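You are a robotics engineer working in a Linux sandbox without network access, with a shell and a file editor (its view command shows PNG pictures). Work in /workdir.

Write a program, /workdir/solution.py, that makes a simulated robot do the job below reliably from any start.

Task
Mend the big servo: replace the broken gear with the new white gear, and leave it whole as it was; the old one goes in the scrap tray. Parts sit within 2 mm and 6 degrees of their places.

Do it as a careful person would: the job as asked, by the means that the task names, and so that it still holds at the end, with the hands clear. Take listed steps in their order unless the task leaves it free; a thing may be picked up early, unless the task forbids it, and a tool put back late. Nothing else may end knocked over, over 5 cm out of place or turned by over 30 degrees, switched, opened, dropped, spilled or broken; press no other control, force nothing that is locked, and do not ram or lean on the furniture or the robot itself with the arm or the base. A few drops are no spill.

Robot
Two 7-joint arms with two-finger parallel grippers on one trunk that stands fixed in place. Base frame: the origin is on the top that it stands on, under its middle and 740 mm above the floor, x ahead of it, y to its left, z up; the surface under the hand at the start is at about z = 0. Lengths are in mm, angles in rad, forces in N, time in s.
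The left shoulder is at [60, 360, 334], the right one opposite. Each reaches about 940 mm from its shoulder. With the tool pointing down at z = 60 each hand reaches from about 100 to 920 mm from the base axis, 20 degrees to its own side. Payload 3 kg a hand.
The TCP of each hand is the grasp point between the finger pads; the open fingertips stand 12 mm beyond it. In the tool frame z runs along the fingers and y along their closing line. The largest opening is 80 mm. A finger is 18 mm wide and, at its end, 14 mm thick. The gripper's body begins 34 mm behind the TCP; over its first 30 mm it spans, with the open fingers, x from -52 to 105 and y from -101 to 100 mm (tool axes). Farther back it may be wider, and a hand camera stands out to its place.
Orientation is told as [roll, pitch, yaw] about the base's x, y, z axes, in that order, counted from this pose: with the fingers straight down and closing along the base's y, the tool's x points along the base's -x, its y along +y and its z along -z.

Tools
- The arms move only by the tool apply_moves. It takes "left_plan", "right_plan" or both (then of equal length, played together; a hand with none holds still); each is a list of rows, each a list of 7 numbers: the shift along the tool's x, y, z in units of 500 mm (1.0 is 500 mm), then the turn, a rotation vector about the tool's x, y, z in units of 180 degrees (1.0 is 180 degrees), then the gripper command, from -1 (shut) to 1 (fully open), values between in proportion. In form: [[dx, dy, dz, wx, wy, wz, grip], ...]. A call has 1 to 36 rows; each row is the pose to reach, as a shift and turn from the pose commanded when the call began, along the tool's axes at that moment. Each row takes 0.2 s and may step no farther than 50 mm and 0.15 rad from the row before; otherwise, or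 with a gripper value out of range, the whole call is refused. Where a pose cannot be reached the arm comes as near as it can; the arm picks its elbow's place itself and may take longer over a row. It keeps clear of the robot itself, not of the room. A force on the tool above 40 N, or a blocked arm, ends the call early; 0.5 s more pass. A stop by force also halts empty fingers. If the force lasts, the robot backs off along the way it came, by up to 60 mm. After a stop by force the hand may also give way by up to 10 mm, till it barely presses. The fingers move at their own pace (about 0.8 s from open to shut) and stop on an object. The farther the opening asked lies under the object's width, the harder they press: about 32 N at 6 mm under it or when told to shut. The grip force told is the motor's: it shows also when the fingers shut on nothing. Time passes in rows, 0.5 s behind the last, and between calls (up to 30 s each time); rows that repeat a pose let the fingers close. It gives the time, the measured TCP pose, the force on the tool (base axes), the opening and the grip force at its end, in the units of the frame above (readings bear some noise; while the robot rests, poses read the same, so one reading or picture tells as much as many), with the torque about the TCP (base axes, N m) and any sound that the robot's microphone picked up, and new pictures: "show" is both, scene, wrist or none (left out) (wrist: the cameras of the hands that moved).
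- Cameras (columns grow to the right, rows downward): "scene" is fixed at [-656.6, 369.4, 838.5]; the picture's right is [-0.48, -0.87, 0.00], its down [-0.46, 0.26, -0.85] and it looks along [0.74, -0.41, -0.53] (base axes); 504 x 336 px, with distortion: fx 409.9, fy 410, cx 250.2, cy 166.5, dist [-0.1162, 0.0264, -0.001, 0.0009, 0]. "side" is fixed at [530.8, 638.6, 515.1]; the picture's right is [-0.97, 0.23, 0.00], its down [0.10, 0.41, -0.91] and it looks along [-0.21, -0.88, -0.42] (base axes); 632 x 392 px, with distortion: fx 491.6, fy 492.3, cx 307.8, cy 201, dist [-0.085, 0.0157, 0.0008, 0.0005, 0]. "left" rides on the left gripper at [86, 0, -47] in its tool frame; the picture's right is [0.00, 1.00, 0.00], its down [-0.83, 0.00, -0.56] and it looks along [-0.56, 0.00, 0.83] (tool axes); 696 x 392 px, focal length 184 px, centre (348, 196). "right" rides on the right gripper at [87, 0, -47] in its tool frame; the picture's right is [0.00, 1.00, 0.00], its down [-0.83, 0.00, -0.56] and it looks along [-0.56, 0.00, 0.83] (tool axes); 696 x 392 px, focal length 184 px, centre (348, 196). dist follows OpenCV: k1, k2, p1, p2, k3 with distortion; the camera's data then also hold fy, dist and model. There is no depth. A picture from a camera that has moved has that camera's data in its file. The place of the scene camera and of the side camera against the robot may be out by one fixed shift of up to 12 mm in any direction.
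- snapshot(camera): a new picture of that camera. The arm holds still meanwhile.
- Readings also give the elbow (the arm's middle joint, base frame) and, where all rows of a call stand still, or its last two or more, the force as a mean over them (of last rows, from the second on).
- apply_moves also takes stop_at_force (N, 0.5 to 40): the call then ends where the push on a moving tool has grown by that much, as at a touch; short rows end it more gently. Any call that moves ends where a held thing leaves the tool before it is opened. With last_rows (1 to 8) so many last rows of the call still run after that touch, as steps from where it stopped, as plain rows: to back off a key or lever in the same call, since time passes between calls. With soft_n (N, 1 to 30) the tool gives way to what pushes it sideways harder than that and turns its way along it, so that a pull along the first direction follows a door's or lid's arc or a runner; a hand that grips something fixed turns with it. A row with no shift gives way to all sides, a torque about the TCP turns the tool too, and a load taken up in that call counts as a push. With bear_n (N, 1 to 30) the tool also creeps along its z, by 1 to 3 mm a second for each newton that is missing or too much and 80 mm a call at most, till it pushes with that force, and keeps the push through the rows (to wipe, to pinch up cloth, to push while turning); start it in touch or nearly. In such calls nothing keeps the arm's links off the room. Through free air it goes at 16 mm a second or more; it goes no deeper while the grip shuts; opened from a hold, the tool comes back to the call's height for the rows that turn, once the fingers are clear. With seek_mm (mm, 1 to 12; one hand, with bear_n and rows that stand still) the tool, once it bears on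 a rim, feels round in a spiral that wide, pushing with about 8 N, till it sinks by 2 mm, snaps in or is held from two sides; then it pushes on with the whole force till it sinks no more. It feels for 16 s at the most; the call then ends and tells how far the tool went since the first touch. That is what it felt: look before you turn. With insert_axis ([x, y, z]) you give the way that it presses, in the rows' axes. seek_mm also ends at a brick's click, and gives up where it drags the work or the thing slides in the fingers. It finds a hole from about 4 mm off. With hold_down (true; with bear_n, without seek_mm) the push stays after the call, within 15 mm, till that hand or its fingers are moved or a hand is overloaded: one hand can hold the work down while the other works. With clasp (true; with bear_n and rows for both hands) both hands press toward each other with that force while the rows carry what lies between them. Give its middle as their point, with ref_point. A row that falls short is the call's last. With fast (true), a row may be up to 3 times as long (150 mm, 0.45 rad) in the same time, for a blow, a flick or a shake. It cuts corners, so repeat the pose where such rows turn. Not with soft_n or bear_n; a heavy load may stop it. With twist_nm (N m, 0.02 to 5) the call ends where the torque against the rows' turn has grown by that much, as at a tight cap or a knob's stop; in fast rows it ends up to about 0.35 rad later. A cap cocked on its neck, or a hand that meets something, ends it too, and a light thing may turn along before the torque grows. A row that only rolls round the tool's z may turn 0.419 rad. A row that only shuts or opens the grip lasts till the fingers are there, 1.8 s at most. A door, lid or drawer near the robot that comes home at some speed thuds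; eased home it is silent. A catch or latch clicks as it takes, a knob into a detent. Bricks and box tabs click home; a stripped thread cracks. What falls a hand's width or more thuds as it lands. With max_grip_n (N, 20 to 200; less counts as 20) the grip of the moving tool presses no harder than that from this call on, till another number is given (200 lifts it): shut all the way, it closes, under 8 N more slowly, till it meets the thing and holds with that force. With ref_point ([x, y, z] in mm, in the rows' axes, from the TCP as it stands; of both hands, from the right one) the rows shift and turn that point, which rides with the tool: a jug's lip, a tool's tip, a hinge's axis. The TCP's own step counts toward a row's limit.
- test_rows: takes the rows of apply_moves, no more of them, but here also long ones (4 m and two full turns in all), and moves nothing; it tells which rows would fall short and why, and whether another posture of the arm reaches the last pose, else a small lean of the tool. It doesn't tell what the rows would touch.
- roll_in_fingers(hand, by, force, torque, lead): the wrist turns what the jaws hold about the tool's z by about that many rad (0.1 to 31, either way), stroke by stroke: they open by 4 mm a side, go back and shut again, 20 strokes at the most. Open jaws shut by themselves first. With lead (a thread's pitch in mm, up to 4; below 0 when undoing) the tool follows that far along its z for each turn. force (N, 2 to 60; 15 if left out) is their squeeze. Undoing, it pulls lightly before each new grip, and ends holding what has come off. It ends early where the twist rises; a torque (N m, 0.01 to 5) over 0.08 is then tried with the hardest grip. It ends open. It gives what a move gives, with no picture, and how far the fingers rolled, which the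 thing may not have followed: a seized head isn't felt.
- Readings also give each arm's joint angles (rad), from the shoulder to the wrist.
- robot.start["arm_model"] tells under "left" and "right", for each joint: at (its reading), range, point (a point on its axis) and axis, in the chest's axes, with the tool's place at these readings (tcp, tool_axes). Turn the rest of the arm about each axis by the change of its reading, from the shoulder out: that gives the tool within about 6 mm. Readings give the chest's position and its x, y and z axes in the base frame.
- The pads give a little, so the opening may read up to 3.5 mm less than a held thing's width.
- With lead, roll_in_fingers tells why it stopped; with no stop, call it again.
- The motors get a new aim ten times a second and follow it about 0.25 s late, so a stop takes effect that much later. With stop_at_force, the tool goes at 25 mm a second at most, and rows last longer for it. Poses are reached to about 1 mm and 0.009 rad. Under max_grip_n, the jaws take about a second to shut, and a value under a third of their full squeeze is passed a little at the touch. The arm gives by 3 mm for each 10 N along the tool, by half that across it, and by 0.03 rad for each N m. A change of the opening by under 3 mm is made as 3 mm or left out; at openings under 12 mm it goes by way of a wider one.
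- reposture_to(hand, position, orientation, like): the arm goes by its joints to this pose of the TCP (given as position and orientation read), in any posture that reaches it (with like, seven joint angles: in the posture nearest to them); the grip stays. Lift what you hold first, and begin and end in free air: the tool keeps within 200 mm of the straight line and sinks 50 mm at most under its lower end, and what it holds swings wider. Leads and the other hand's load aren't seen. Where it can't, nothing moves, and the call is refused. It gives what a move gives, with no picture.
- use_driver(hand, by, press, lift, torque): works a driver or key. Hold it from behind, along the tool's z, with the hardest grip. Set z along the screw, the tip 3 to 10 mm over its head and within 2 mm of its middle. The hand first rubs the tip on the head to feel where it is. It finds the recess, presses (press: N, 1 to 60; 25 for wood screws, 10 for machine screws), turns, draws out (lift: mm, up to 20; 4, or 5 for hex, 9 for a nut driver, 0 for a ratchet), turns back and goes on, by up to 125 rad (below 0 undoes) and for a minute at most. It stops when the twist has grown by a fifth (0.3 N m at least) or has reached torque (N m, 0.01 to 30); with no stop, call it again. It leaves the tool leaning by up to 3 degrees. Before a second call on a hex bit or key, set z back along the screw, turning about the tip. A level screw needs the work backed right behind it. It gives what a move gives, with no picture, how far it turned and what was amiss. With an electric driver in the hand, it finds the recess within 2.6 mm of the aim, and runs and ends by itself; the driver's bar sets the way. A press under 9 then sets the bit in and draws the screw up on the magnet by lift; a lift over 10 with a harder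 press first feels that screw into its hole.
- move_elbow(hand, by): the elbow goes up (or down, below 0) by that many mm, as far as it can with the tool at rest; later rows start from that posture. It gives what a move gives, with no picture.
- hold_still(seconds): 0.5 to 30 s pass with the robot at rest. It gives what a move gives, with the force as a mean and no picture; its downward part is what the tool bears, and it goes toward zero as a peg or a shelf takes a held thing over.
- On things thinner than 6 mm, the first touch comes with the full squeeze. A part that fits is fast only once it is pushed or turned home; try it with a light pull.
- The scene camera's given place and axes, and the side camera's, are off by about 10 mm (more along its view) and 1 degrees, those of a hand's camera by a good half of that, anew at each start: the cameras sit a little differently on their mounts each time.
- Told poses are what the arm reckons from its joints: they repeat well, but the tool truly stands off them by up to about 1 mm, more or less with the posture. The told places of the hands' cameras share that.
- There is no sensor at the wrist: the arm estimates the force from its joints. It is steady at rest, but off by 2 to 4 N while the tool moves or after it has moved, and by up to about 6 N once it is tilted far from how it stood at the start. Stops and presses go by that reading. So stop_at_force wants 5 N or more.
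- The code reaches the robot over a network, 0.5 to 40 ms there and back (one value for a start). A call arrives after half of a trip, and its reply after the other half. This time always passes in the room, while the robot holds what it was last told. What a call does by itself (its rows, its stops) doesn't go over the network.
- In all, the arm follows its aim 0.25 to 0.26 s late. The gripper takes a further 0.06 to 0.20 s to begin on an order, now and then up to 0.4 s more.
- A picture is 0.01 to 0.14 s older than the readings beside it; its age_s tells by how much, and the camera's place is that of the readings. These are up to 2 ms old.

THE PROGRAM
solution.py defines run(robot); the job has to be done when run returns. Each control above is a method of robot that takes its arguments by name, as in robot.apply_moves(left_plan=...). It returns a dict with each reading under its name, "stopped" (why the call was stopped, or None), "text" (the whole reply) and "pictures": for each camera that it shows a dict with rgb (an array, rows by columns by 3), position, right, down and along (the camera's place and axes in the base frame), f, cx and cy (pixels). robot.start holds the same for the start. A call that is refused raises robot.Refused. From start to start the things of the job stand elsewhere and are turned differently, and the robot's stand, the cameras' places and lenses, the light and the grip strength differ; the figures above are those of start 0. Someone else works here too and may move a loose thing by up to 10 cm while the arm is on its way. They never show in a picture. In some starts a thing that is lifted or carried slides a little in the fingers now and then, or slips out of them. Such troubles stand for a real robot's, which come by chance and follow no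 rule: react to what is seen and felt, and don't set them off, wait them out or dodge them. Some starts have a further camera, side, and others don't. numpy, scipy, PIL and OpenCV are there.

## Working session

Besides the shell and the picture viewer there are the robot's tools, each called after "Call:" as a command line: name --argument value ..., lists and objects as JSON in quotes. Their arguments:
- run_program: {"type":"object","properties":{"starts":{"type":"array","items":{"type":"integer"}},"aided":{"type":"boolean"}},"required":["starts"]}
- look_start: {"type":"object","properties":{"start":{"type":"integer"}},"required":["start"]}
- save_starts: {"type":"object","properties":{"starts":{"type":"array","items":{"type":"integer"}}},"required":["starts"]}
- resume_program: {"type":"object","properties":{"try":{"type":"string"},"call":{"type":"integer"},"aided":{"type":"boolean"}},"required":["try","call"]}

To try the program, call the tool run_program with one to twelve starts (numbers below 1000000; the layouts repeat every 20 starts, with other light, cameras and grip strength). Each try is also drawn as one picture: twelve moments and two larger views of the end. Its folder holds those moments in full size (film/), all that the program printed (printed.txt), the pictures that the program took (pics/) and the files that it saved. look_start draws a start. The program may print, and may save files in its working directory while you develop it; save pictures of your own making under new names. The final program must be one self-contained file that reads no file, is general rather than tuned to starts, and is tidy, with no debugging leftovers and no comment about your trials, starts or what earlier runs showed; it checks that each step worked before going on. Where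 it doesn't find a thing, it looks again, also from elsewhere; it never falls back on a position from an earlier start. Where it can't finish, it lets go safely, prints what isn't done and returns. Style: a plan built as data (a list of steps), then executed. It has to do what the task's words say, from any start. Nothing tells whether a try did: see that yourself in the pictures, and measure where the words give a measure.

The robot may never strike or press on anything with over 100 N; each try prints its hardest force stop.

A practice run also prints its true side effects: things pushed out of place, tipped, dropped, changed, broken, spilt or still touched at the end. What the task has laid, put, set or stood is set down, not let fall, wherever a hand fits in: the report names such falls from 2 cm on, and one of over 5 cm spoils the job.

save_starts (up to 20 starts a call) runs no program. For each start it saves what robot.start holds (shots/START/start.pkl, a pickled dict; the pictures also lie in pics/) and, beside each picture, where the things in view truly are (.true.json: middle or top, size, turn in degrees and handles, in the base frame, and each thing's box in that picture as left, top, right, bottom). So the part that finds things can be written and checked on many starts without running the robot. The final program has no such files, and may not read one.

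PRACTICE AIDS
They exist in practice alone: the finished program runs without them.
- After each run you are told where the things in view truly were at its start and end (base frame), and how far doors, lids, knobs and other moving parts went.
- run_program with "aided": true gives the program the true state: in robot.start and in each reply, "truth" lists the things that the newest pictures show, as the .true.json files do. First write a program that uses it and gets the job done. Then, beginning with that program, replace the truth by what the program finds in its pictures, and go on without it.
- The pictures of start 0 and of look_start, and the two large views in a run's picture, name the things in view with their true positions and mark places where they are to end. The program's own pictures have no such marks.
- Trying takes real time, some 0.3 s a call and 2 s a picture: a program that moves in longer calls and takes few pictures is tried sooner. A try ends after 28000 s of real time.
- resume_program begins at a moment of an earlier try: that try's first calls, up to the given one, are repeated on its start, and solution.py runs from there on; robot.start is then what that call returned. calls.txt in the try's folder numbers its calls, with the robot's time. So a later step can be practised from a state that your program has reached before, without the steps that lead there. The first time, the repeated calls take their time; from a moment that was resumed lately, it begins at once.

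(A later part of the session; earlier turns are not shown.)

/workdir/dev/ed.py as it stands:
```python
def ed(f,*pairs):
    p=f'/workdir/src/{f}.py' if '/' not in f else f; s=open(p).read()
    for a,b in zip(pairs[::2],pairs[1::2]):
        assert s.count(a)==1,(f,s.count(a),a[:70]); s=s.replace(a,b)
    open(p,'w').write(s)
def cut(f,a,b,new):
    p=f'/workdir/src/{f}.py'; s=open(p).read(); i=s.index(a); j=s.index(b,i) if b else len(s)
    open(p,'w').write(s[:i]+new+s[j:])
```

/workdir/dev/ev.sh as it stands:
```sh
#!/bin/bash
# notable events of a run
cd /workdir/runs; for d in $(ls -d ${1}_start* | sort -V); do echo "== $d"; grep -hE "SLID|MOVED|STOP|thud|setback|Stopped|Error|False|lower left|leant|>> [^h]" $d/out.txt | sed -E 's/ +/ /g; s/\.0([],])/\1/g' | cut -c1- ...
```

Call:
run_program --starts '[2,3,7,8,9,10,12,13,15,16,17,18]' --aided true

```text
start 2: the program ran to its end; ended at 564 s after 508 calls; force stops 0; side effects: none; picture: runs/019_start2/film.png
truly, at the start (base frame, mm): white gear middle [196.0, 133.0, 16.0], turned -105.0 degrees; gear cover middle [203.0, 0.0, 63.0], turned -90.0 degrees; servo disc middle [203.0, -17.0, 84.0], turned -90.0 degrees; scrap tray top [296.0, 29.0, 4.0], turned -60.0 degrees; servo leaflet middle [520.0, -20.0, 133.0], turned -75.0 degrees; number six rib middle [437.0, 433.0, 18.0], turned -180.0 degrees; number three rib middle [404.0, 426.0, 18.0], turned -180.0 degrees; number eight rib middle [371.0, 437.0, 18.0], turned -180.0 degrees; number one rib middle [338.0, 422.0, 18.0], turned -180.0 degrees; number five rib middle [305.0, 431.0, 18.0], turned -180.0 degrees; number nine rib middle [272.0, 440.0, 18.0], turned -180.0 degrees; number two rib middle [239.0,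 424.0, 18.0], turned -180.0 degrees
truly, at the end (base frame, mm): white gear middle [203.0, -17.0, 58.0], turned -102.0 degrees; gear cover middle [203.0, 0.0, 63.0], turned -90.0 degrees; servo disc middle [203.0, -17.0, 84.0], turned -90.0 degrees; broken gear middle [296.0, 29.0, 9.0], turned 37.0 degrees; scrap tray top [296.0, 29.0, 4.0], turned -60.0 degrees; number six rib middle [437.0, 433.0, 18.0], turned -180.0 degrees; number three rib middle [404.0, 426.0, 18.0], turned -180.0 degrees; number eight rib middle [371.0, 437.0, 18.0], turned -180.0 degrees; number one rib middle [338.0, 422.0, 18.0], turned -180.0 degrees; number five rib middle [305.0, 431.0, 18.0], turned -180.0 degrees; number nine rib middle [272.0, 440.0, 18.0], turned -180.0 degrees; number two rib middle [239.0, 424.0, 18.0], turned -180.0 degrees; number seven rib middle [206.0, 435.0, 18.0], turned -180.0 degrees; servo leaflet middle [520.0, -20.0, 133.0], turned -75.0 degrees; wing tip block middle [408.0, 663.0, 8.0], turned 0.0 degrees; wing leaflet middle [561.0, 730.0, 133.0], turned -90.0 degrees
calls 462 cpu 10 setbacks 0 | [462] The servo is mended.

start 3: the program ran to its end; ended at 559 s after 493 calls; force stops 0; side effects: none; picture: runs/019_start3/film.png
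truly, at the start (base frame, mm): white gear middle [258.0, 193.0, 11.0], turned -97.0 degrees; gear cover middle [253.0, 50.0, 63.0], turned -90.0 degrees; servo disc middle [253.0, 33.0, 84.0], turned -90.0 degrees; scrap tray top [229.0, -176.0, 4.0], turned -102.0 degrees; servo leaflet middle [535.0, 104.0, 133.0], turned -81.0 degrees; number six rib middle [487.0, 483.0, 18.0], turned -180.0 degrees; number three rib middle [454.0, 476.0, 18.0], turned 180.0 degrees; number eight rib middle [421.0, 487.0, 18.0], turned -180.0 degrees; number one rib middle [388.0, 471.0, 18.0], turned 180.0 degrees; number five rib middle [355.0, 480.0, 18.0], turned -180.0 degrees
truly, at the end (base frame, mm): white gear middle [253.0, 33.0, 58.0], turned -36.0 degrees; gear cover middle [253.0, 50.0, 63.0], turned -90.0 degrees; servo disc middle [253.0, 33.0, 84.0], turned -90.0 degrees; broken gear middle [229.0, -174.0, 9.0], turned 169.0 degrees; scrap tray top [229.0, -176.0, 4.0], turned -102.0 degrees; number three rib middle [454.0, 476.0, 18.0], turned 180.0 degrees; number eight rib middle [421.0, 487.0, 18.0], turned -180.0 degrees; number one rib middle [388.0, 471.0, 18.0], turned 180.0 degrees; number six rib middle [487.0, 483.0, 18.0], turned -180.0 degrees; number five rib middle [355.0, 480.0, 18.0], turned -180.0 degrees; number nine rib middle [322.0, 489.0, 18.0], turned -180.0 degrees; number two rib middle [289.0, 474.0, 18.0], turned -180.0 degrees; number seven rib middle [256.0, 485.0, 18.0], turned -180.0 degrees; number four rib middle [223.0, 478.0, 18.0], turned -180.0 degrees
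calls 450 cpu 10 setbacks 1 | [450] The servo is mended.

start 7: the program ran to its end; ended at 622 s after 558 calls; force stops 0; side effects: none; picture: runs/019_start7/film.png
truly, at the start (base frame, mm): white gear middle [232.0, 224.0, 15.0], turned -97.0 degrees; gear cover middle [253.0, 50.0, 63.0], turned -90.0 degrees; servo disc middle [253.0, 33.0, 84.0], turned -90.0 degrees; scrap tray top [289.0, -88.0, 4.0], turned 107.0 degrees; number six rib middle [487.0, 483.0, 18.0], turned -180.0 degrees; number three rib middle [454.0, 476.0, 18.0], turned 180.0 degrees; servo leaflet middle [527.0, -9.0, 133.0], turned -87.0 degrees; number eight rib middle [421.0, 487.0, 18.0], turned -180.0 degrees; number one rib middle [388.0, 471.0, 18.0], turned 180.0 degrees; number five rib middle [355.0, 480.0, 18.0], turned -180.0 degrees; number nine rib middle [322.0, 489.0, 18.0], turned -180.0 degrees; number two rib middle [289.0, 474.0, 18.0], turned -180.0 degrees
truly, at the end (base frame, mm): white gear middle [253.0, 33.0, 58.0], turned -97.0 degrees; gear cover middle [253.0, 50.0, 63.0], turned -90.0 degrees; servo disc middle [253.0, 33.0, 84.0], turned -90.0 degrees; broken gear middle [289.0, -88.0, 9.0], turned -118.0 degrees; scrap tray top [289.0, -88.0, 4.0], turned 107.0 degrees; number three rib middle [454.0, 476.0, 18.0], turned 180.0 degrees; number eight rib middle [421.0, 487.0, 18.0], turned -180.0 degrees; number one rib middle [388.0, 471.0, 18.0], turned 180.0 degrees; number six rib middle [487.0, 483.0, 18.0], turned -180.0 degrees; number five rib middle [355.0, 480.0, 18.0], turned -180.0 degrees; number nine rib middle [322.0, 489.0, 18.0], turned -180.0 degrees; number two rib middle [289.0, 474.0, 18.0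], turned -180.0 degrees; number seven rib middle [256.0, 485.0, 18.0], turned -180.0 degrees; servo leaflet middle [534.0, -13.0, 133.0], turned -85.0 degrees
calls 498 cpu 11 setbacks 3 | [498] The servo is mended.

start 8: the program ran to its end; ended at 545 s after 508 calls; force stops 0; side effects: none; picture: runs/019_start8/film.png
truly, at the start (base frame, mm): white gear middle [217.0, 238.0, 15.0], turned -92.0 degrees; gear cover middle [253.0, 50.0, 63.0], turned -90.0 degrees; servo disc middle [253.0, 33.0, 84.0], turned -90.0 degrees; scrap tray top [268.0, -113.0, 4.0], turned -163.0 degrees; servo leaflet middle [556.0, -49.0, 133.0], turned -87.0 degrees; number three rib middle [454.0, 476.0, 18.0], turned -180.0 degrees; number six rib middle [487.0, 483.0, 18.0], turned -180.0 degrees; number eight rib middle [421.0, 487.0, 18.0], turned -180.0 degrees; number one rib middle [388.0, 472.0, 18.0], turned -180.0 degrees; number five rib middle [355.0, 481.0, 18.0], turned -180.0 degrees; number nine rib middle [322.0, 490.0, 18.0], turned -180.0 degrees; number two rib middle [289.0, 474.0, 18.0], turned -180.0 degrees; number seven rib middle [256.0, 485.0, 18.0], turned -180.0 degrees; number four rib middle [223.0, 478.0, 18.0], turned -180.0 degrees; scrap tray middle [268.0, -113.0, 10.0], turned -163.0 degrees
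truly, at the end (base frame, mm): white gear middle [253.0, 33.0, 58.0], turned -87.0 degrees; gear cover middle [253.0, 50.0, 63.0], turned -90.0 degrees; servo disc middle [253.0, 33.0, 84.0], turned -90.0 degrees; broken gear middle [267.0, -113.0, 9.0], turned -73.0 degrees; scrap tray top [268.0, -113.0, 4.0], turned -163.0 degrees; number three rib middle [454.0, 476.0, 18.0], turned -180.0 degrees; number eight rib middle [421.0, 487.0, 18.0], turned -180.0 degrees; number one rib middle [388.0, 472.0, 18.0], turned -180.0 degrees; number six rib middle [487.0, 483.0, 18.0], turned -180.0 degrees; number five rib middle [355.0, 481.0, 18.0], turned -180.0 degrees; number nine rib middle [322.0, 490.0, 18.0], turned -180.0 degrees; number two rib middle [289.0, 474.0, 18.0], turned -180.0 degrees; number seven rib middle [256.0, 485.0, 18.0], turned -180.0 degrees; number four rib middle [223.0, 478.0, 18.0], turned -180.0 degrees; servo leaflet middle [556.0, -49.0, 133.0], turned -87.0 degrees
calls 447 cpu 11 setbacks 0 | [447] The servo is mended.

start 9: the program ran to its end; ended at 545 s after 1301 calls; force stops 1, the hardest at 40 N; side effects: none; picture: runs/019_start9/film.png
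truly, at the start (base frame, mm): white gear middle [255.0, 143.0, 15.0], turned -65.0 degrees; gear cover middle [203.0, 0.0, 63.0], turned -90.0 degrees; servo disc middle [203.0, -17.0, 84.0], turned -90.0 degrees; scrap tray top [148.0, -212.0, 4.0], turned -78.0 degrees; servo leaflet middle [460.0, -32.0, 133.0], turned -96.0 degrees
truly, at the end (base frame, mm): black gear middle [203.0, 2.0, 53.0], turned -90.0 degrees; white gear middle [221.0, 321.0, 5.0], turned 71.0 degrees; brass gear middle [341.0, 300.0, 5.0], turned 178.0 degrees; gear cover middle [377.0, -381.0, 15.0], turned -90.0 degrees; servo disc middle [281.0, 321.0, 5.0], turned -33.0 degrees; broken gear middle [158.0, -210.0, 9.0], turned 13.0 degrees; scrap tray top [148.0, -212.0, 4.0], turned -78.0 degrees; number six rib middle [437.0, 433.0, 18.0], turned -180.0 degrees; number three rib middle [404.0, 426.0, 18.0], turned 180.0 degrees; servo leaflet middle [456.0, 8.0, 133.0], turned -109.0 degrees; wing leaflet middle [562.0, 730.0, 133.0], turned -90.0 degrees; scrap tray middle [148.0, -212.0, 10.0], turned -78.0 degrees
calls 353 cpu 30 setbacks 7 | [353]    STOP row 6 (right hand): the arm was blocked (forearm on something outside) [451.8, -290.1, 320.4] _run_module_as_main/_run_code/run/run/rest/go/travel/play

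start 10: the program ran to its end; ended at 253 s after 259 calls; force stops 0; side effects: none; picture: runs/019_start10/film.png
truly, at the start (base frame, mm): white gear middle [182.0, 217.0, 11.0], turned -105.0 degrees; gear cover middle [203.0, 50.0, 63.0], turned -90.0 degrees; servo disc middle [203.0, 33.0, 84.0], turned -90.0 degrees; scrap tray top [310.0, -43.0, 4.0], turned -68.0 degrees; servo leaflet middle [507.0, -69.0, 133.0], turned -96.0 degrees; number six rib middle [437.0, 483.0, 18.0], turned -180.0 degrees; number three rib middle [404.0, 476.0, 18.0], turned -180.0 degrees; number eight rib middle [371.0, 487.0, 18.0], turned -180.0 degrees; number one rib middle [338.0, 472.0, 18.0], turned -180.0 degrees; number five rib middle [305.0, 481.0, 18.0], turned -180.0 degrees; number nine rib middle [272.0, 490.0, 18.0], turned -180.0 degrees; scrap tray middle [310.0, -43.0, 10.0], turned -68.0 degrees; number two rib middle [239.0, 474.0, 18.0], turned -180.0 degrees
truly, at the end (base frame, mm): black gear middle [203.0, 52.0, 53.0], turned -90.0 degrees; white gear middle [182.0, 217.0, 11.0], turned -105.0 degrees; brass gear middle [360.0, 240.0, 5.0], turned 178.0 degrees; output gear middle [319.0, -160.0, 12.0], turned 179.0 degrees; ball bearing middle [319.0, -160.0, 8.0], turned 178.0 degrees; gear cover middle [200.0, -99.0, 15.0], turned -90.0 degrees; servo disc middle [383.0, 297.0, 5.0], turned -147.0 degrees; broken gear middle [309.0, -43.0, 9.0], turned -7.0 degrees; scrap tray top [310.0, -43.0, 4.0], turned -68.0 degrees; number six rib middle [437.0, 483.0, 18.0], turned -180.0 degrees; number three rib middle [404.0, 476.0, 18.0], turned -180.0 degrees; number eight rib middle [371.0, 487.0, 18.0], turned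 -180.0 degrees; number one rib middle [338.0, 472.0, 18.0], turned -180.0 degrees; number five rib middle [305.0, 481.0, 18.0], turned -180.0 degrees; number nine rib middle [272.0, 490.0, 18.0], turned -180.0 degrees; servo leaflet middle [507.0, -69.0, 133.0], turned -96.0 degrees
calls 199 cpu 8 setbacks 1 | [197] Stopped: no hand gets at the white gear. Not done: put the white gear on; put the brass gear back; put the output gear back; put the cover back; put the disc back; clear the hands

start 12: the program ran to its end; ended at 567 s after 498 calls; force stops 0; side effects: none; picture: runs/019_start12/film.png
truly, at the start (base frame, mm): white gear middle [304.0, 239.0, 15.0], turned -84.0 degrees; gear cover middle [253.0, 50.0, 63.0], turned -90.0 degrees; servo disc middle [253.0, 33.0, 84.0], turned -90.0 degrees; scrap tray top [337.0, -43.0, 4.0], turned -151.0 degrees; servo leaflet middle [537.0, 100.0, 133.0], turned -95.0 degrees; number six rib middle [487.0, 483.0, 18.0], turned -180.0 degrees; number three rib middle [454.0, 476.0, 18.0], turned 180.0 degrees
truly, at the end (base frame, mm): white gear middle [253.0, 33.0, 58.0], turned -82.0 degrees; gear cover middle [253.0, 50.0, 63.0], turned -90.0 degrees; servo disc middle [253.0, 33.0, 84.0], turned -90.0 degrees; broken gear middle [326.0, -49.0, 9.0], turned -17.0 degrees; scrap tray top [337.0, -43.0, 4.0], turned -151.0 degrees; number three rib middle [454.0, 476.0, 18.0], turned 180.0 degrees; number eight rib middle [421.0, 487.0, 18.0], turned -180.0 degrees; number one rib middle [388.0, 471.0, 18.0], turned 180.0 degrees; number six rib middle [487.0, 483.0, 18.0], turned -180.0 degrees; number five rib middle [355.0, 480.0, 18.0], turned -180.0 degrees; number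 two rib middle [289.0, 474.0, 18.0], turned -180.0 degrees; number seven rib middle [256.0, 485.0, 18.0], turned -180.0 degrees; number four rib middle [223.0, 478.0, 18.0], turned -180.0 degrees
calls 460 cpu 11 setbacks 0 | [460] The servo is mended.

start 13: the program ran to its end; ended at 566 s after 498 calls; force stops 0; side effects: none; picture: runs/019_start13/film.png
truly, at the start (base frame, mm): white gear middle [233.0, 222.0, 15.0], turned -77.0 degrees; gear cover middle [253.0, 50.0, 63.0], turned -90.0 degrees; servo disc middle [253.0, 33.0, 84.0], turned -90.0 degrees; scrap tray top [188.0, -119.0, 4.0], turned -80.0 degrees; servo leaflet middle [534.0, 105.0, 133.0], turned -105.0 degrees; number three rib middle [454.0, 476.0, 18.0], turned 180.0 degrees; number six rib middle [487.0, 483.0, 18.0], turned -180.0 degrees; number one rib middle [388.0, 471.0, 18.0], turned 180.0 degrees; number eight rib middle [421.0, 487.0, 18.0], turned -180.0 degrees; number five rib middle [355.0, 480.0, 18.0], turned -180.0 degrees; number nine rib middle [322.0, 489.0, 18.0], turned -180.0 degrees
truly, at the end (base frame, mm): white gear middle [253.0, 33.0, 58.0], turned -78.0 degrees; gear cover middle [253.0, 50.0, 63.0], turned -90.0 degrees; servo disc middle [253.0, 33.0, 84.0], turned -90.0 degrees; scrap tray top [188.0, -119.0, 4.0], turned -80.0 degrees; number three rib middle [454.0, 476.0, 18.0], turned 180.0 degrees; number eight rib middle [421.0, 487.0, 18.0], turned -180.0 degrees; number one rib middle [388.0, 471.0, 18.0], turned 180.0 degrees; number six rib middle [487.0, 483.0, 18.0], turned -180.0 degrees; number five rib middle [355.0, 480.0, 18.0], turned -180.0 degrees; number nine rib middle [322.0, 489.0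, 18.0], turned -180.0 degrees; number two rib middle [289.0, 474.0, 18.0], turned -180.0 degrees; number seven rib middle [256.0, 485.0, 18.0], turned -180.0 degrees; number four rib middle [223.0, 478.0, 18.0], turned -180.0 degrees
calls 452 cpu 10 setbacks 0 | [452] The servo is mended.

start 15: the program ran to its end; ended at 614 s after 769 calls; force stops 0; side effects: none; picture: runs/019_start15/film.png
truly, at the start (base frame, mm): white gear middle [243.0, 225.0, 15.0], turned -57.0 degrees; gear cover middle [253.0, 50.0, 63.0], turned -90.0 degrees; servo disc middle [253.0, 33.0, 84.0], turned -90.0 degrees; scrap tray top [241.0, -187.0, 4.0], turned -91.0 degrees; servo leaflet middle [517.0, -39.0, 133.0], turned -101.0 degrees; number six rib middle [487.0, 483.0, 18.0], turned -180.0 degrees; number three rib middle [454.0, 476.0, 18.0], turned -180.0 degrees; scrap tray middle [241.0, -187.0, 10.0], turned -91.0 degrees; number eight rib middle [421.0, 487.0, 18.0], turned -180.0 degrees; number one rib middle [388.0, 472.0, 18.0], turned -180.0 degrees
truly, at the end (base frame, mm): white gear middle [253.0, 33.0, 58.0], turned 47.0 degrees; gear cover middle [253.0, 50.0, 63.0], turned -90.0 degrees; servo disc middle [253.0, 33.0, 84.0], turned -90.0 degrees; scrap tray top [241.0, -187.0, 4.0], turned -91.0 degrees; number three rib middle [454.0, 476.0, 18.0], turned -180.0 degrees; number eight rib middle [421.0, 487.0, 18.0], turned -180.0 degrees; number one rib middle [388.0, 472.0, 18.0], turned -180.0 degrees; number six rib middle [487.0, 483.0, 18.0], turned -180.0 degrees; servo leaflet middle [528.0, -40.0, 133.0], turned -101.0 degrees; scrap tray middle [241.0, -187.0, 10.0], turned -91.0 degrees
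calls 500 cpu 14 setbacks 4 | [500] The servo is mended.

start 16: the program ran to its end; ended at 285 s after 250 calls; force stops 2, the hardest at 40 N; side effects: servo gear is still touched; picture: runs/019_start16/film.png
truly, at the start (base frame, mm): white gear middle [273.0, 236.0, 16.0], turned -88.0 degrees; gear cover middle [253.0, 50.0, 63.0], turned -90.0 degrees; servo disc middle [253.0, 33.0, 84.0], turned -90.0 degrees; scrap tray top [275.0, -108.0, 4.0], turned 162.0 degrees; servo leaflet middle [477.0, 5.0, 133.0], turned -98.0 degrees; number three rib middle [454.0, 476.0, 18.0], turned 180.0 degrees; number six rib middle [487.0, 483.0, 18.0], turned -180.0 degrees; number one rib middle [388.0, 471.0, 18.0], turned 180.0 degrees; number eight rib middle [421.0, 487.0, 18.0], turned -180.0 degrees; number five rib middle [355.0, 480.0, 18.0], turned -180.0 degrees; number nine rib middle [322.0, 489.0, 18.0], turned -180.0 degrees; number two rib middle [289.0, 474.0, 18.0], turned -180.0 degrees; number seven rib middle [256.0, 485.0, 18.0], turned -180.0 degrees; scrap tray middle [275.0, -108.0, 10.0], turned 162.0 degrees
truly, at the end (base frame, mm): black gear middle [253.0, 52.0, 53.0], turned -90.0 degrees; white gear middle [469.0, -125.0, 288.0], turned -103.0 degrees; brass gear middle [159.0, 219.0, 5.0], turned -61.0 degrees; output gear middle [340.0, -261.0, 12.0], turned -119.0 degrees; ball bearing middle [340.0, -261.0, 8.0], turned -119.0 degrees; gear cover middle [120.0, 159.0, 15.0], turned -33.0 degrees; servo disc middle [379.0, -361.0, 5.0], turned -90.0 degrees; broken gear middle [202.0, -63.0, 9.0], turned -112.0 degrees; scrap tray top [203.0, -62.0, 4.0], turned 158.0 degrees; servo leaflet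 middle [488.0, 100.0, 133.0], turned -106.0 degrees; number three rib middle [454.0, 476.0, 18.0], turned 180.0 degrees; number eight rib middle [421.0, 487.0, 18.0], turned -180.0 degrees; number one rib middle [388.0, 471.0, 18.0], turned 180.0 degrees; number six rib middle [487.0, 483.0, 18.0], turned -180.0 degrees; number five rib middle [355.0, 480.0, 18.0], turned -180.0 degrees; number nine rib middle [322.0, 489.0, 18.0], turned -180.0 degrees
calls 221 cpu 8 setbacks 3 | [221]    MOVED servo leaflet [478.0, 126.0, 133.0] -> [488.0, 100.0, 133.0] tilt 0 tcp [470.8, -125.1, 294.4] _run_module_as_main/_run_code/run/run/rest/go/travel/play

start 17: the program ran to its end; ended at 362 s after 317 calls; force stops 0; side effects: none; picture: runs/019_start17/film.png
truly, at the start (base frame, mm): white gear middle [280.0, 169.0, 11.0], turned -78.0 degrees; gear cover middle [203.0, 0.0, 63.0], turned -90.0 degrees; servo disc middle [203.0, -17.0, 84.0], turned -90.0 degrees; scrap tray top [192.0, -244.0, 4.0], turned -52.0 degrees; servo leaflet middle [471.0, -92.0, 133.0], turned -99.0 degrees; scrap tray middle [192.0, -244.0, 10.0], turned -52.0 degrees
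truly, at the end (base frame, mm): white gear middle [203.0, -17.0, 58.0], turned -70.0 degrees; gear cover middle [420.0, 280.0, 15.0], turned -90.0 degrees; servo disc middle [339.0, 319.0, 5.0], turned -61.0 degrees; scrap tray top [192.0, -244.0, 4.0], turned -52.0 degrees; number six rib middle [437.0, 433.0, 18.0], turned -180.0 degrees; number three rib middle [404.0, 426.0, 18.0], turned 180.0 degrees; number eight rib middle [371.0, 437.0, 18.0], turned -180.0 degrees; number one rib middle [338.0, 421.0, 18.0], turned 180.0 degrees; number five rib middle [305.0, 430.0, 18.0], turned -180.0 degrees; servo leaflet middle [478.0, -90.0, 133.0], turned -99.0 degrees; number nine rib middle [272.0, 439.0, 18.0], turned -180.0 degrees; number two rib middle [239.0, 424.0, 18.0], turned -180.0 degrees; number seven rib middle [206.0, 435.0, 18.0], turned -180.0 degrees; wing tip block middle [408.0, 662.0, 8.0], turned 0.0 degrees; wing leaflet middle [562.0, 730.0, 133.0], turned -90.0 degrees; number four rib middle [173.0, 428.0, 18.0], turned -180.0 degrees
calls 280 cpu 9 setbacks 1 | [277] Stopped: no hand gets at the brass gear. Not done: put the brass gear back; put the output gear back; put the cover back; put the disc back; clear the hands

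start 18: the program ran to its end; ended at 417 s after 380 calls; force stops 1, the hardest at 44 N; side effects: none; picture: runs/019_start18/film.png
truly, at the start (base frame, mm): white gear middle [204.0, 195.0, 11.0], turned -99.0 degrees; gear cover middle [203.0, 50.0, 63.0], turned -90.0 degrees; servo disc middle [203.0, 33.0, 84.0], turned -90.0 degrees; scrap tray top [108.0, -119.0, 4.0], turned -59.0 degrees; servo leaflet middle [488.0, -1.0, 133.0], turned -103.0 degrees; number six rib middle [437.0, 483.0, 18.0], turned -180.0 degrees; number three rib middle [404.0, 476.0, 18.0], turned -180.0 degrees; number eight rib middle [371.0, 487.0, 18.0], turned -180.0 degrees; number one rib middle [338.0, 472.0, 18.0], turned -180.0 degrees
truly, at the end (base frame, mm): black gear middle [203.0, 52.0, 53.0], turned -90.0 degrees; white gear middle [203.0, 33.0, 58.0], turned 171.0 degrees; brass gear middle [296.0, -178.0, 5.0], turned -119.0 degrees; output gear middle [197.0, -77.0, 12.0], turned -90.0 degrees; ball bearing middle [197.0, -77.0, 8.0], turned -91.0 degrees; gear cover middle [375.0, -360.0, 15.0], turned -91.0 degrees; servo disc middle [355.0, -259.0, 5.0], turned -104.0 degrees; broken gear middle [110.0, -119.0, 9.0], turned -150.0 degrees; scrap tray top [108.0, -119.0, 4.0], turned -59.0 degrees; number six rib middle [437.0, 483.0, 18.0], turned -180.0 degrees; number three rib middle [404.0, 476.0, 18.0], turned -180.0 degrees; number eight rib middle [371.0, 487.0, 18.0], turned -180.0 degrees; number one rib middle [338.0, 472.0, 18.0], turned -180.0 degrees; scrap tray middle [108.0, -119.0, 10.0], turned -59.0 degrees; number five rib middle [305.0, 481.0, 18.0], turned -180.0 degrees; number nine rib middle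 [272.0, 490.0, 18.0], turned -180.0 degrees
calls 311 cpu 17 setbacks 7 | [311]    STOP row 2 (right hand): the arm was blocked (forearm on something outside) [325.1, -425.2, 96.1] _run_module_as_main/_run_code/run/run/rest/go/travel/play
```

```bash
cd /workdir
dev/ev.sh 019 | sed 's/_run_module_as_main.*run\///' | awk '{k=$0; sub(/^\[[0-9]+\]/,"",k); if(k!=p) print; p=k}' | head -150
```

```text
== 019_start2
[89] MOVED servo disc [321, -161, 5] -> [352, -75, 5] tilt 0 tcp [283.7, -72.6, 74.8] take_off/fetch/take/go/travel/play
[207] SLID white gear [1.6 0.6 5. 8.3] -> [2.1 0. 4.5 6.7] tilt 20 tcp [340, 319.8, 13.5] w 24.4 put_on/fetch/set_down/lower/rise/move/play
[209] lower left 0.5 [339.3 319.2 13.6] [ 1.1 -0.2 0.4]
[344] lower left 1.2 [203.1 -16. 88.5] [-0.5 0.5 3.4]
[412] inspect disc False guess (319.9 -160.4 -0.0 | 0 0 89.9) true (352 -75 0 | 0 -90)
== 019_start3
[182] MOVED servo leaflet [535, 104, 133] -> [544, 111, 133] tilt 0 tcp [478.3, 238.2, 224.1] scrap/locate/use/rest/go/travel/play
[325] MOVED gear cover [401, -261, 15] -> [413, -200, 15] tilt 0 tcp [400.5, -260, 39.3] put_on/fetch/take/move/play
[337] setback: the fingers missed the cover
[344] inspect cover False guess (400.7 -277.0 1.5 | 0 0 90.1) true (414 -217 0 | 0 -87)
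== 019_start7
[86] MOVED servo leaflet [527, -9, 133] -> [534, -13, 133] tilt 0 tcp [519.4, -340.2, 119.7] take_off/set_down/go/travel/play
[88] >> the right forearm leant on something, up to 50 N
[88] STOP row 3 (right hand): the arm was blocked (forearm on something outside) [520.6, -339.6, 78.9] take_off/set_down/go/travel/play
[88] setback: the right hand was stopped on its way
[89] >> the right forearm leant on something, up to 18 N
[91] >> the right forearm leant on something, up to 26 N
[91] STOP stopped in row 4 (right hand): the arm was blocked [519.7, -339.7, 76.5] recover/set_down/go/travel/play
[91] setback: the right hand was stopped on its way
[252] lower left 2.1 [ 360.3 -259.8 15. ] [-3.1 2. -0.5]
[383] >> the right forearm leant on something, up to 110 N
[383] STOP ow 11 (right hand): the arm was blocked (forearm on something outside) [555.3, -372.2, 63] put_on/fetch/take/go/travel/play
[383] setback: the right hand was stopped on its way
[390] >> the right forearm leant on something, up to 16 N
[439] lower left 1.3 [252.8 49.7 75.5] [-1.3 -0.3 -1.8]
== 019_start8
[38] inspect white gear False guess (211.0 242.2 0.0 | 0 0 90.3) true (217 238 6 | 25 -92)
[218] lower left 1.5 [418.9 278.9 14.3] [0. 0.8 1.4]
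== 019_start9
[5] MOVED servo leaflet [460, -32, 133] -> [427, 18, 133] tilt 0 tcp [400.3, -168.4, 250] survey/go/travel/play
[6] MOVED servo leaflet [427, 18, 133] -> [406, 36, 133] tilt 0 tcp [370.2, -150, 250] survey/go/travel/play
[8] MOVED servo leaflet [406, 36, 133] -> [366, 62, 150] tilt 13 tcp [315.4, -48.1, 257.1] survey/go/travel/play
[9] STOP e tool passed its limit at 40 N (the readings are from after the stop) [302.6, -30.2, 264.3] survey/go/travel/play
[9] MOVED servo leaflet [366, 62, 150] -> [354, 74, 156] tilt 19 tcp [302.6, -30.2, 264.3] survey/go/travel/play
[9] setback: the right hand was stopped on its way
[11] MOVED servo leaflet [353, 74, 156] -> [404, 49, 133] tilt 0 tcp [302.2, -30.8, 379.9] survey/move/play
[14] MOVED servo leaflet [404, 49, 133] -> [432, 30, 133] tilt 0 tcp [361.7, -131.2, 249.9] survey/go/travel/play
[15] MOVED servo leaflet [432, 30, 133] -> [438, 24, 133] tilt 0 tcp [368.9, -150.6, 250] survey/go/travel/play
[152] MOVED servo leaflet [438, 24, 133] -> [454, 3, 133] tilt 0 tcp [499, -146.6, 290.4] scrap/fetch/use/rest/go/travel/play
[231] inspect white gear False guess (222.2 320.1 4.5 | 0 0 -134.2) true (221 321 0 | 0 71)
[233] inspect white gear False guess (222.9 319.1 8.0 | 0 0 -134.2) true (221 321 0 | 0 71)
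[235] inspect white gear False guess (221.4 319.3 0.0 | 0 0 -134.2) true (221 321 0 | 0 71)
[243] inspect white gear False guess (346.3 543.9 0.0 | 0 0 -134.2) true (221 321 0 | 0 71)
[253] inspect white gear False guess (56.8 264.9 8.0 | 0 0 -134.2) true (221 321 0 | 0 71)
[265] inspect white gear False guess (194.6 29.4 40.0 | 0 0 -134.2) true (221 321 0 | 0 71)
[274] inspect white gear False guess (180.8 53.0 0.0 | 0 0 -134.2) true (221 321 0 | 0 71)
[285] inspect white gear False guess (57.1 -277.9 8.0 | 0 0 -134.2) true (221 321 0 | 0 71)
[287] inspect white gear False guess (-26.6 -291.8 8.0 | 0 0 -134.2) true (221 321 0 | 0 71)
[290] >> the right forearm leant on something, up to 65 N
[290] STOP row 9 (right hand): the arm was blocked (forearm on something outside) [346.1, -260.2, 127.4] put_on/fetch/locate/look_down/go/travel/play
[290] setback: the right hand was stopped on its way
[291] >> the right forearm leant on something, up to 47 N
[291] STOP row 3 (right hand): the arm was blocked (forearm on something outside) [344.9, -260.2, 134.9] recover/rise/move/play
[293] MOVED servo leaflet [454, 3, 133] -> [456, 8, 133] tilt 0 tcp [407.8, -80.5, 246.1] put_on/fetch/locate/inspect/look_down/go/travel/play
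[302] >> the right forearm leant on something, up to 48 N
[302] STOP ow 10 (right hand): the arm was blocked (forearm on something outside) [469, -253.1, 292.8] put_on/fetch/use/rest/go/travel/play
[302] setback: the right hand was stopped on its way
[303] >> the right forearm leant on something, up to 36 N
[314] >> the right forearm leant on something, up to 50 N
[314] STOP ow 10 (right hand): the arm was blocked (forearm on something outside) [471.4, -243.8, 287.1] put_on/fetch/use/rest/go/travel/play
[314] setback: the right hand was stopped on its way
[315] >> the right forearm leant on something, up to 46 N
[315] STOP row 5 (right hand): the arm was blocked (forearm on something outside) [470.7, -242.7, 325.6] recover/rise/move/play
[326] >> the right forearm leant on something, up to 45 N
[326] STOP row 9 (right hand): the arm was blocked (forearm on something outside) [477, -231.8, 288.2] put_on/fetch/use/rest/go/travel/play
[326] setback: the right hand was stopped on its way
[327] >> the right forearm leant on something, up to 36 N
[338] >> the right forearm leant on something, up to 48 N
[338] STOP ow 11 (right hand): the arm was blocked (forearm on something outside) [468.8, -257.1, 288.6] put_on/fetch/use/rest/go/travel/play
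[338] setback: the right hand was stopped on its way
[339] >> the right forearm leant on something, up to 46 N
[339] STOP row 5 (right hand): the arm was blocked (forearm on something outside) [467.9, -257.1, 324.9] recover/rise/move/play
[350] >> the right forearm leant on something, up to 43 N
[350] STOP ow 10 (right hand): the arm was blocked (forearm on something outside) [473.9, -241.9, 287.9] put_on/fetch/use/rest/go/travel/play
[350] setback: the right hand was stopped on its way
[350] Stopped: too many setbacks. Not done: put the white gear on; put the brass gear back; put the output gear back; put the cover back; put the disc back; clear the han
[351] >> the right forearm leant on something, up to 42 N
[351] STOP row 3 (right hand): the arm was blocked (forearm on something outside) [473.3, -240.9, 293.2] recover/rise/move/play
[353] >> the right forearm leant on something, up to 74 N
[353] STOP row 6 (right hand): the arm was blocked (forearm on something outside) [451.8, -290.1, 320.4] rest/go/travel/play
== 019_start10
[40] >> right hand out of reach, approached as far as the arm can: row 2 (row 2: the arm would meet the robot's body; short by 15.0 mm and 0.07 rad)
[40] setback: the right hand was stopped on its way
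[197] Stopped: no hand gets at the white gear. Not done: put the white gear on; put the brass gear back; put the output gear back; put the cover back; put the disc back; 
== 019_start12
[218] lower left 2.2 [ 459.6 -259.4 15. ] [-0.5 -0.6 0.5]
[396] lower left 1.3 [253.3 49.9 75.3] [-1.4 -0.5 2.7]
== 019_start13
[86] MOVED servo leaflet [534, 105, 133] -> [537, 102, 133] tilt 0 tcp [446.7, -134.1, 233.2] take_off/set_down/go/travel/play
[96] MOVED servo leaflet [537, 102, 133] -> [538, 105, 133] tilt 0 tcp [400.9, -81.3, 170.1] take_off/fetch/take/go/travel/play
[214] SLID white gear [ 2.4 -0.5 5.9 7. ] -> [2.5 0.2 6.3 4.3] tilt 13 tcp [300.4, -138.9, 13.3] w 24.2 put_on/fetch/set_down/lower/rise/move/play
[217] lower left -0.3 [ 300.1 -139.2 12.5] [-0.4 -0.3 -0.7]
[290] SLID brass gear [ 1.2 1.2 12.8 0. ] -> [ 2. -0.5 12.9 0.3] tilt 1 tcp [253.5, 53, 92.9] w 10.5 put_on/feel_on/settle/move/play
[349] MOVED servo leaflet [538, 105, 133] -> [541, 100, 133] tilt 0 tcp [520.1, -264.8, 99.5] put_on/fetch/locate/inspect/look_down/go/travel/play
[373] SLID gear cover [ 0.5 1. 10.3 0. ] -> [ 2.3 0.1 11. 0. ] tilt 0 tcp [252.1, 52.3, 125] w 31.6 put_on/go/travel/play
== 019_start15
[59] >> the right forearm leant on something, up to 48 N
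[59] STOP row 8 (right hand): the arm was blocked (forearm on something outside) [394.6, -281.9, 149.1] take_off/set_down/go/travel/play
[59] MOVED servo leaflet [517, -39, 133] -> [521, -44, 133] tilt 0 tcp [394.6, -281.9, 149.1] take_off/set_down/go/travel/play
[59] setback: the right hand was stopped on its way
[60] >> the right forearm leant on something, up to 35 N
[60] STOP row 2 (right hand): the arm was blocked (forearm on something outside) [394.3, -281.6, 149.6] recover/rise/move/play
[62] >> the right forearm leant on something, up to 34 N
[62] STOP row 4 (right hand): the arm was blocked (forearm on something outside) [389.8, -313.6, 143.8] recover/set_down/go/travel/play
[62] setback: the right hand was stopped on its way
[63] >> the right forearm leant on something, up to 34 N
[63] STOP row 2 (right hand): the arm was blocked (forearm on something outside) [388.3, -313.4, 143.6] recover/rise/move/play
[215] MOVED servo leaflet [522, -43, 133] -> [528, -40, 133] tilt 0 tcp [484, 227.2, 127.2] scrap/locate/use/rest/go/travel/play
[224] MOVED broken gear [242, -186, 9] -> [230, -213, 9] tilt 0 tcp [291.4, -146.9, 124.1] scrap/look_down/go/travel/play
[231] >> right hand out of reach, approached as far as the arm can: row 2 (row 2: the arm would meet the other arm; short by 21.0 mm and 0.0 rad)
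[231] setback: the right hand was stopped on its way
[264] inspect white gear False guess (160.0 221.1 3.7 | 0 0 94.4) true (162 219 0 | 0 -53)
[451] >> the right forearm leant on something, up to 26 N
[451] STOP row 5 (right hand): the arm was blocked (forearm on something outside) [383.4, -359.3, 32] put_on/fetch/take/move/play
[451] setback: the fingers do not get round the disc
== 019_start16
[4] MOVED servo leaflet [477, 5, 133] -> [445, 41, 133] tilt 0 tcp [402.3, -160.6, 250.3] survey/go/travel/play
[4] MOVED scrap tray [275, -108, 10] -> [255, -98, 10] tilt 0 tcp [402.3, -160.6, 250.3] survey/go/travel/play
[5] MOVED servo leaflet [445, 41, 133] -> [427, 50, 134] tilt 1 tcp [369.4, -150, 250] survey/go/travel/play
[5] MOVED scrap tray [255, -98, 10] -> [225, -78, 10] tilt 0 tcp [369.4, -150, 250] survey/go/travel/play
[7] MOVED servo leaflet [427, 50, 134] -> [387, 73, 154] tilt 17 tcp [316.6, -48.8, 262.3] survey/go/travel/play
[7] MOVED scrap tray [225, -78, 10] -> [204, -62, 10] tilt 0 tcp [316.6, -48.8, 262.3] survey/go/travel/play
[8] STOP e tool passed its limit at 40 N (the readings are from after the stop) [313.5, -45.7, 263.6] survey/go/travel/play
[8] MOVED servo leaflet [387, 73, 154] -> [386, 76, 155] tilt 18 tcp [313.5, -45.7, 263.6] survey/go/travel/play
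[8] setback: the right hand was stopped on its way
[10] MOVED servo leaflet [384, 75, 156] -> [433, 51, 133] tilt 0 tcp [314.3, -46.5, 379.6] survey/move/play
[13] MOVED servo leaflet [433, 51, 133] -> [455, 32, 133] tilt 0 tcp [369.9, -150.7, 250] survey/go/travel/play
[68] MOVED servo leaflet [455, 32, 133] -> [456, 29, 133] tilt 0 tcp [379.3, -360.9, 79.2] take_off/set_down/go/travel/play
[77] MOVED servo leaflet [456, 29, 133] -> [456, 33, 133] tilt 0 tcp [396.2, -193.8, 241] take_off/fetch/take/go/travel/play
[78] STOP e tool passed its limit at 40 N (the readings are from after the stop) [351.7, -53.3, 228.8] take_off/fetch/take/go/travel/play
[78] MOVED servo leaflet [456, 33, 133] -> [461, 136, 133] tilt 0 tcp [351.7, -53.3, 228.8] take_off/fetch/take/go/travel/play
[78] setback: the right hand was stopped on its way
[121] MOVED servo leaflet [461, 136, 133] -> [475, 120, 133] tilt 0 tcp [345.8, -185.9, 233.5] take_off/set_down/go/travel/play
[132] MOVED servo leaflet [475, 120, 133] -> [478, 126, 133] tilt 0 tcp [252.1, 50.7, 110.3] take_off/fetch/take/go/travel/play
[196] >> right hand out of reach, approached as far as the arm can: row 3 (row 3: the arm would meet the other arm; short by 21.0 mm and 0.0 rad)
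[196] setback: the right hand was stopped on its way
[197] >> right hand out of reach, approached as far as the arm can: row 1 (row 1: the arm would meet the other arm; short by 6.0 mm and 0.0 rad)
[218] Stopped: there is no free spot for the white gear. Not done: put the white gear on; put the brass gear back; put the output gear back; put the cover back; put the d
[221] >> the right forearm leant on something, up to 63 N
[221] STOP ow 10 (right hand): the arm was blocked (forearm on something outside) [470.8, -125.1, 294.4] rest/go/travel/play
[221] MOVED servo leaflet [478, 126, 133] -> [488, 100, 133] tilt 0 tcp [470.8, -125.1, 294.4] rest/go/travel/play
== 019_start17
[182] MOVED servo leaflet [471, -92, 133] -> [475, -91, 133] tilt 0 tcp [386.6, -86.8, 152.6] scrap/locate/use/rest/go/travel/play
[183] MOVED servo leaflet [475, -91, 133] -> [478, -90, 133] tilt 0 tcp [487.4, 141.1, 223.6] scrap/locate/use/rest/go/travel/play
[245] MOVED brass gear [240, -122, 5] -> [188, -118, 5] tilt 0 tcp [239.6, -121.1, 52.2] put_on/fetch/take/go/travel/play
[256] setback: the fingers missed the brass gear
[263] inspect brass gear False guess (240.0 -120.9 -0.1 | 0 0 90.1) true (188 -118 0 | 0 -75)
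[277] Stopped: no hand gets at the brass gear. Not done: put the brass gear back; put the output gear back; put the cover back; put the disc back; clear the hands
== 019_start18
```

```bash
cd /workdir; wc -l src/*.py; ls runs | tail -30
```

```text
   83 src/a_head.py
  170 src/b_hand.py
  248 src/c_vision.py
  157 src/d_things.py
  457 src/e_job.py
 1115 total
014_start4
014_start5
014_start6
014_start7
014_start8
014_start9
015_start0
015_start1
016_start0
016_start1
017_start1
017_start2
017_start3
017_start4
017_start5
017_start6
018_start0
018_start6
019_start10
019_start12
019_start13
019_start15
019_start16
019_start17
019_start18
019_start2
019_start3
019_start7
019_start8
019_start9
```

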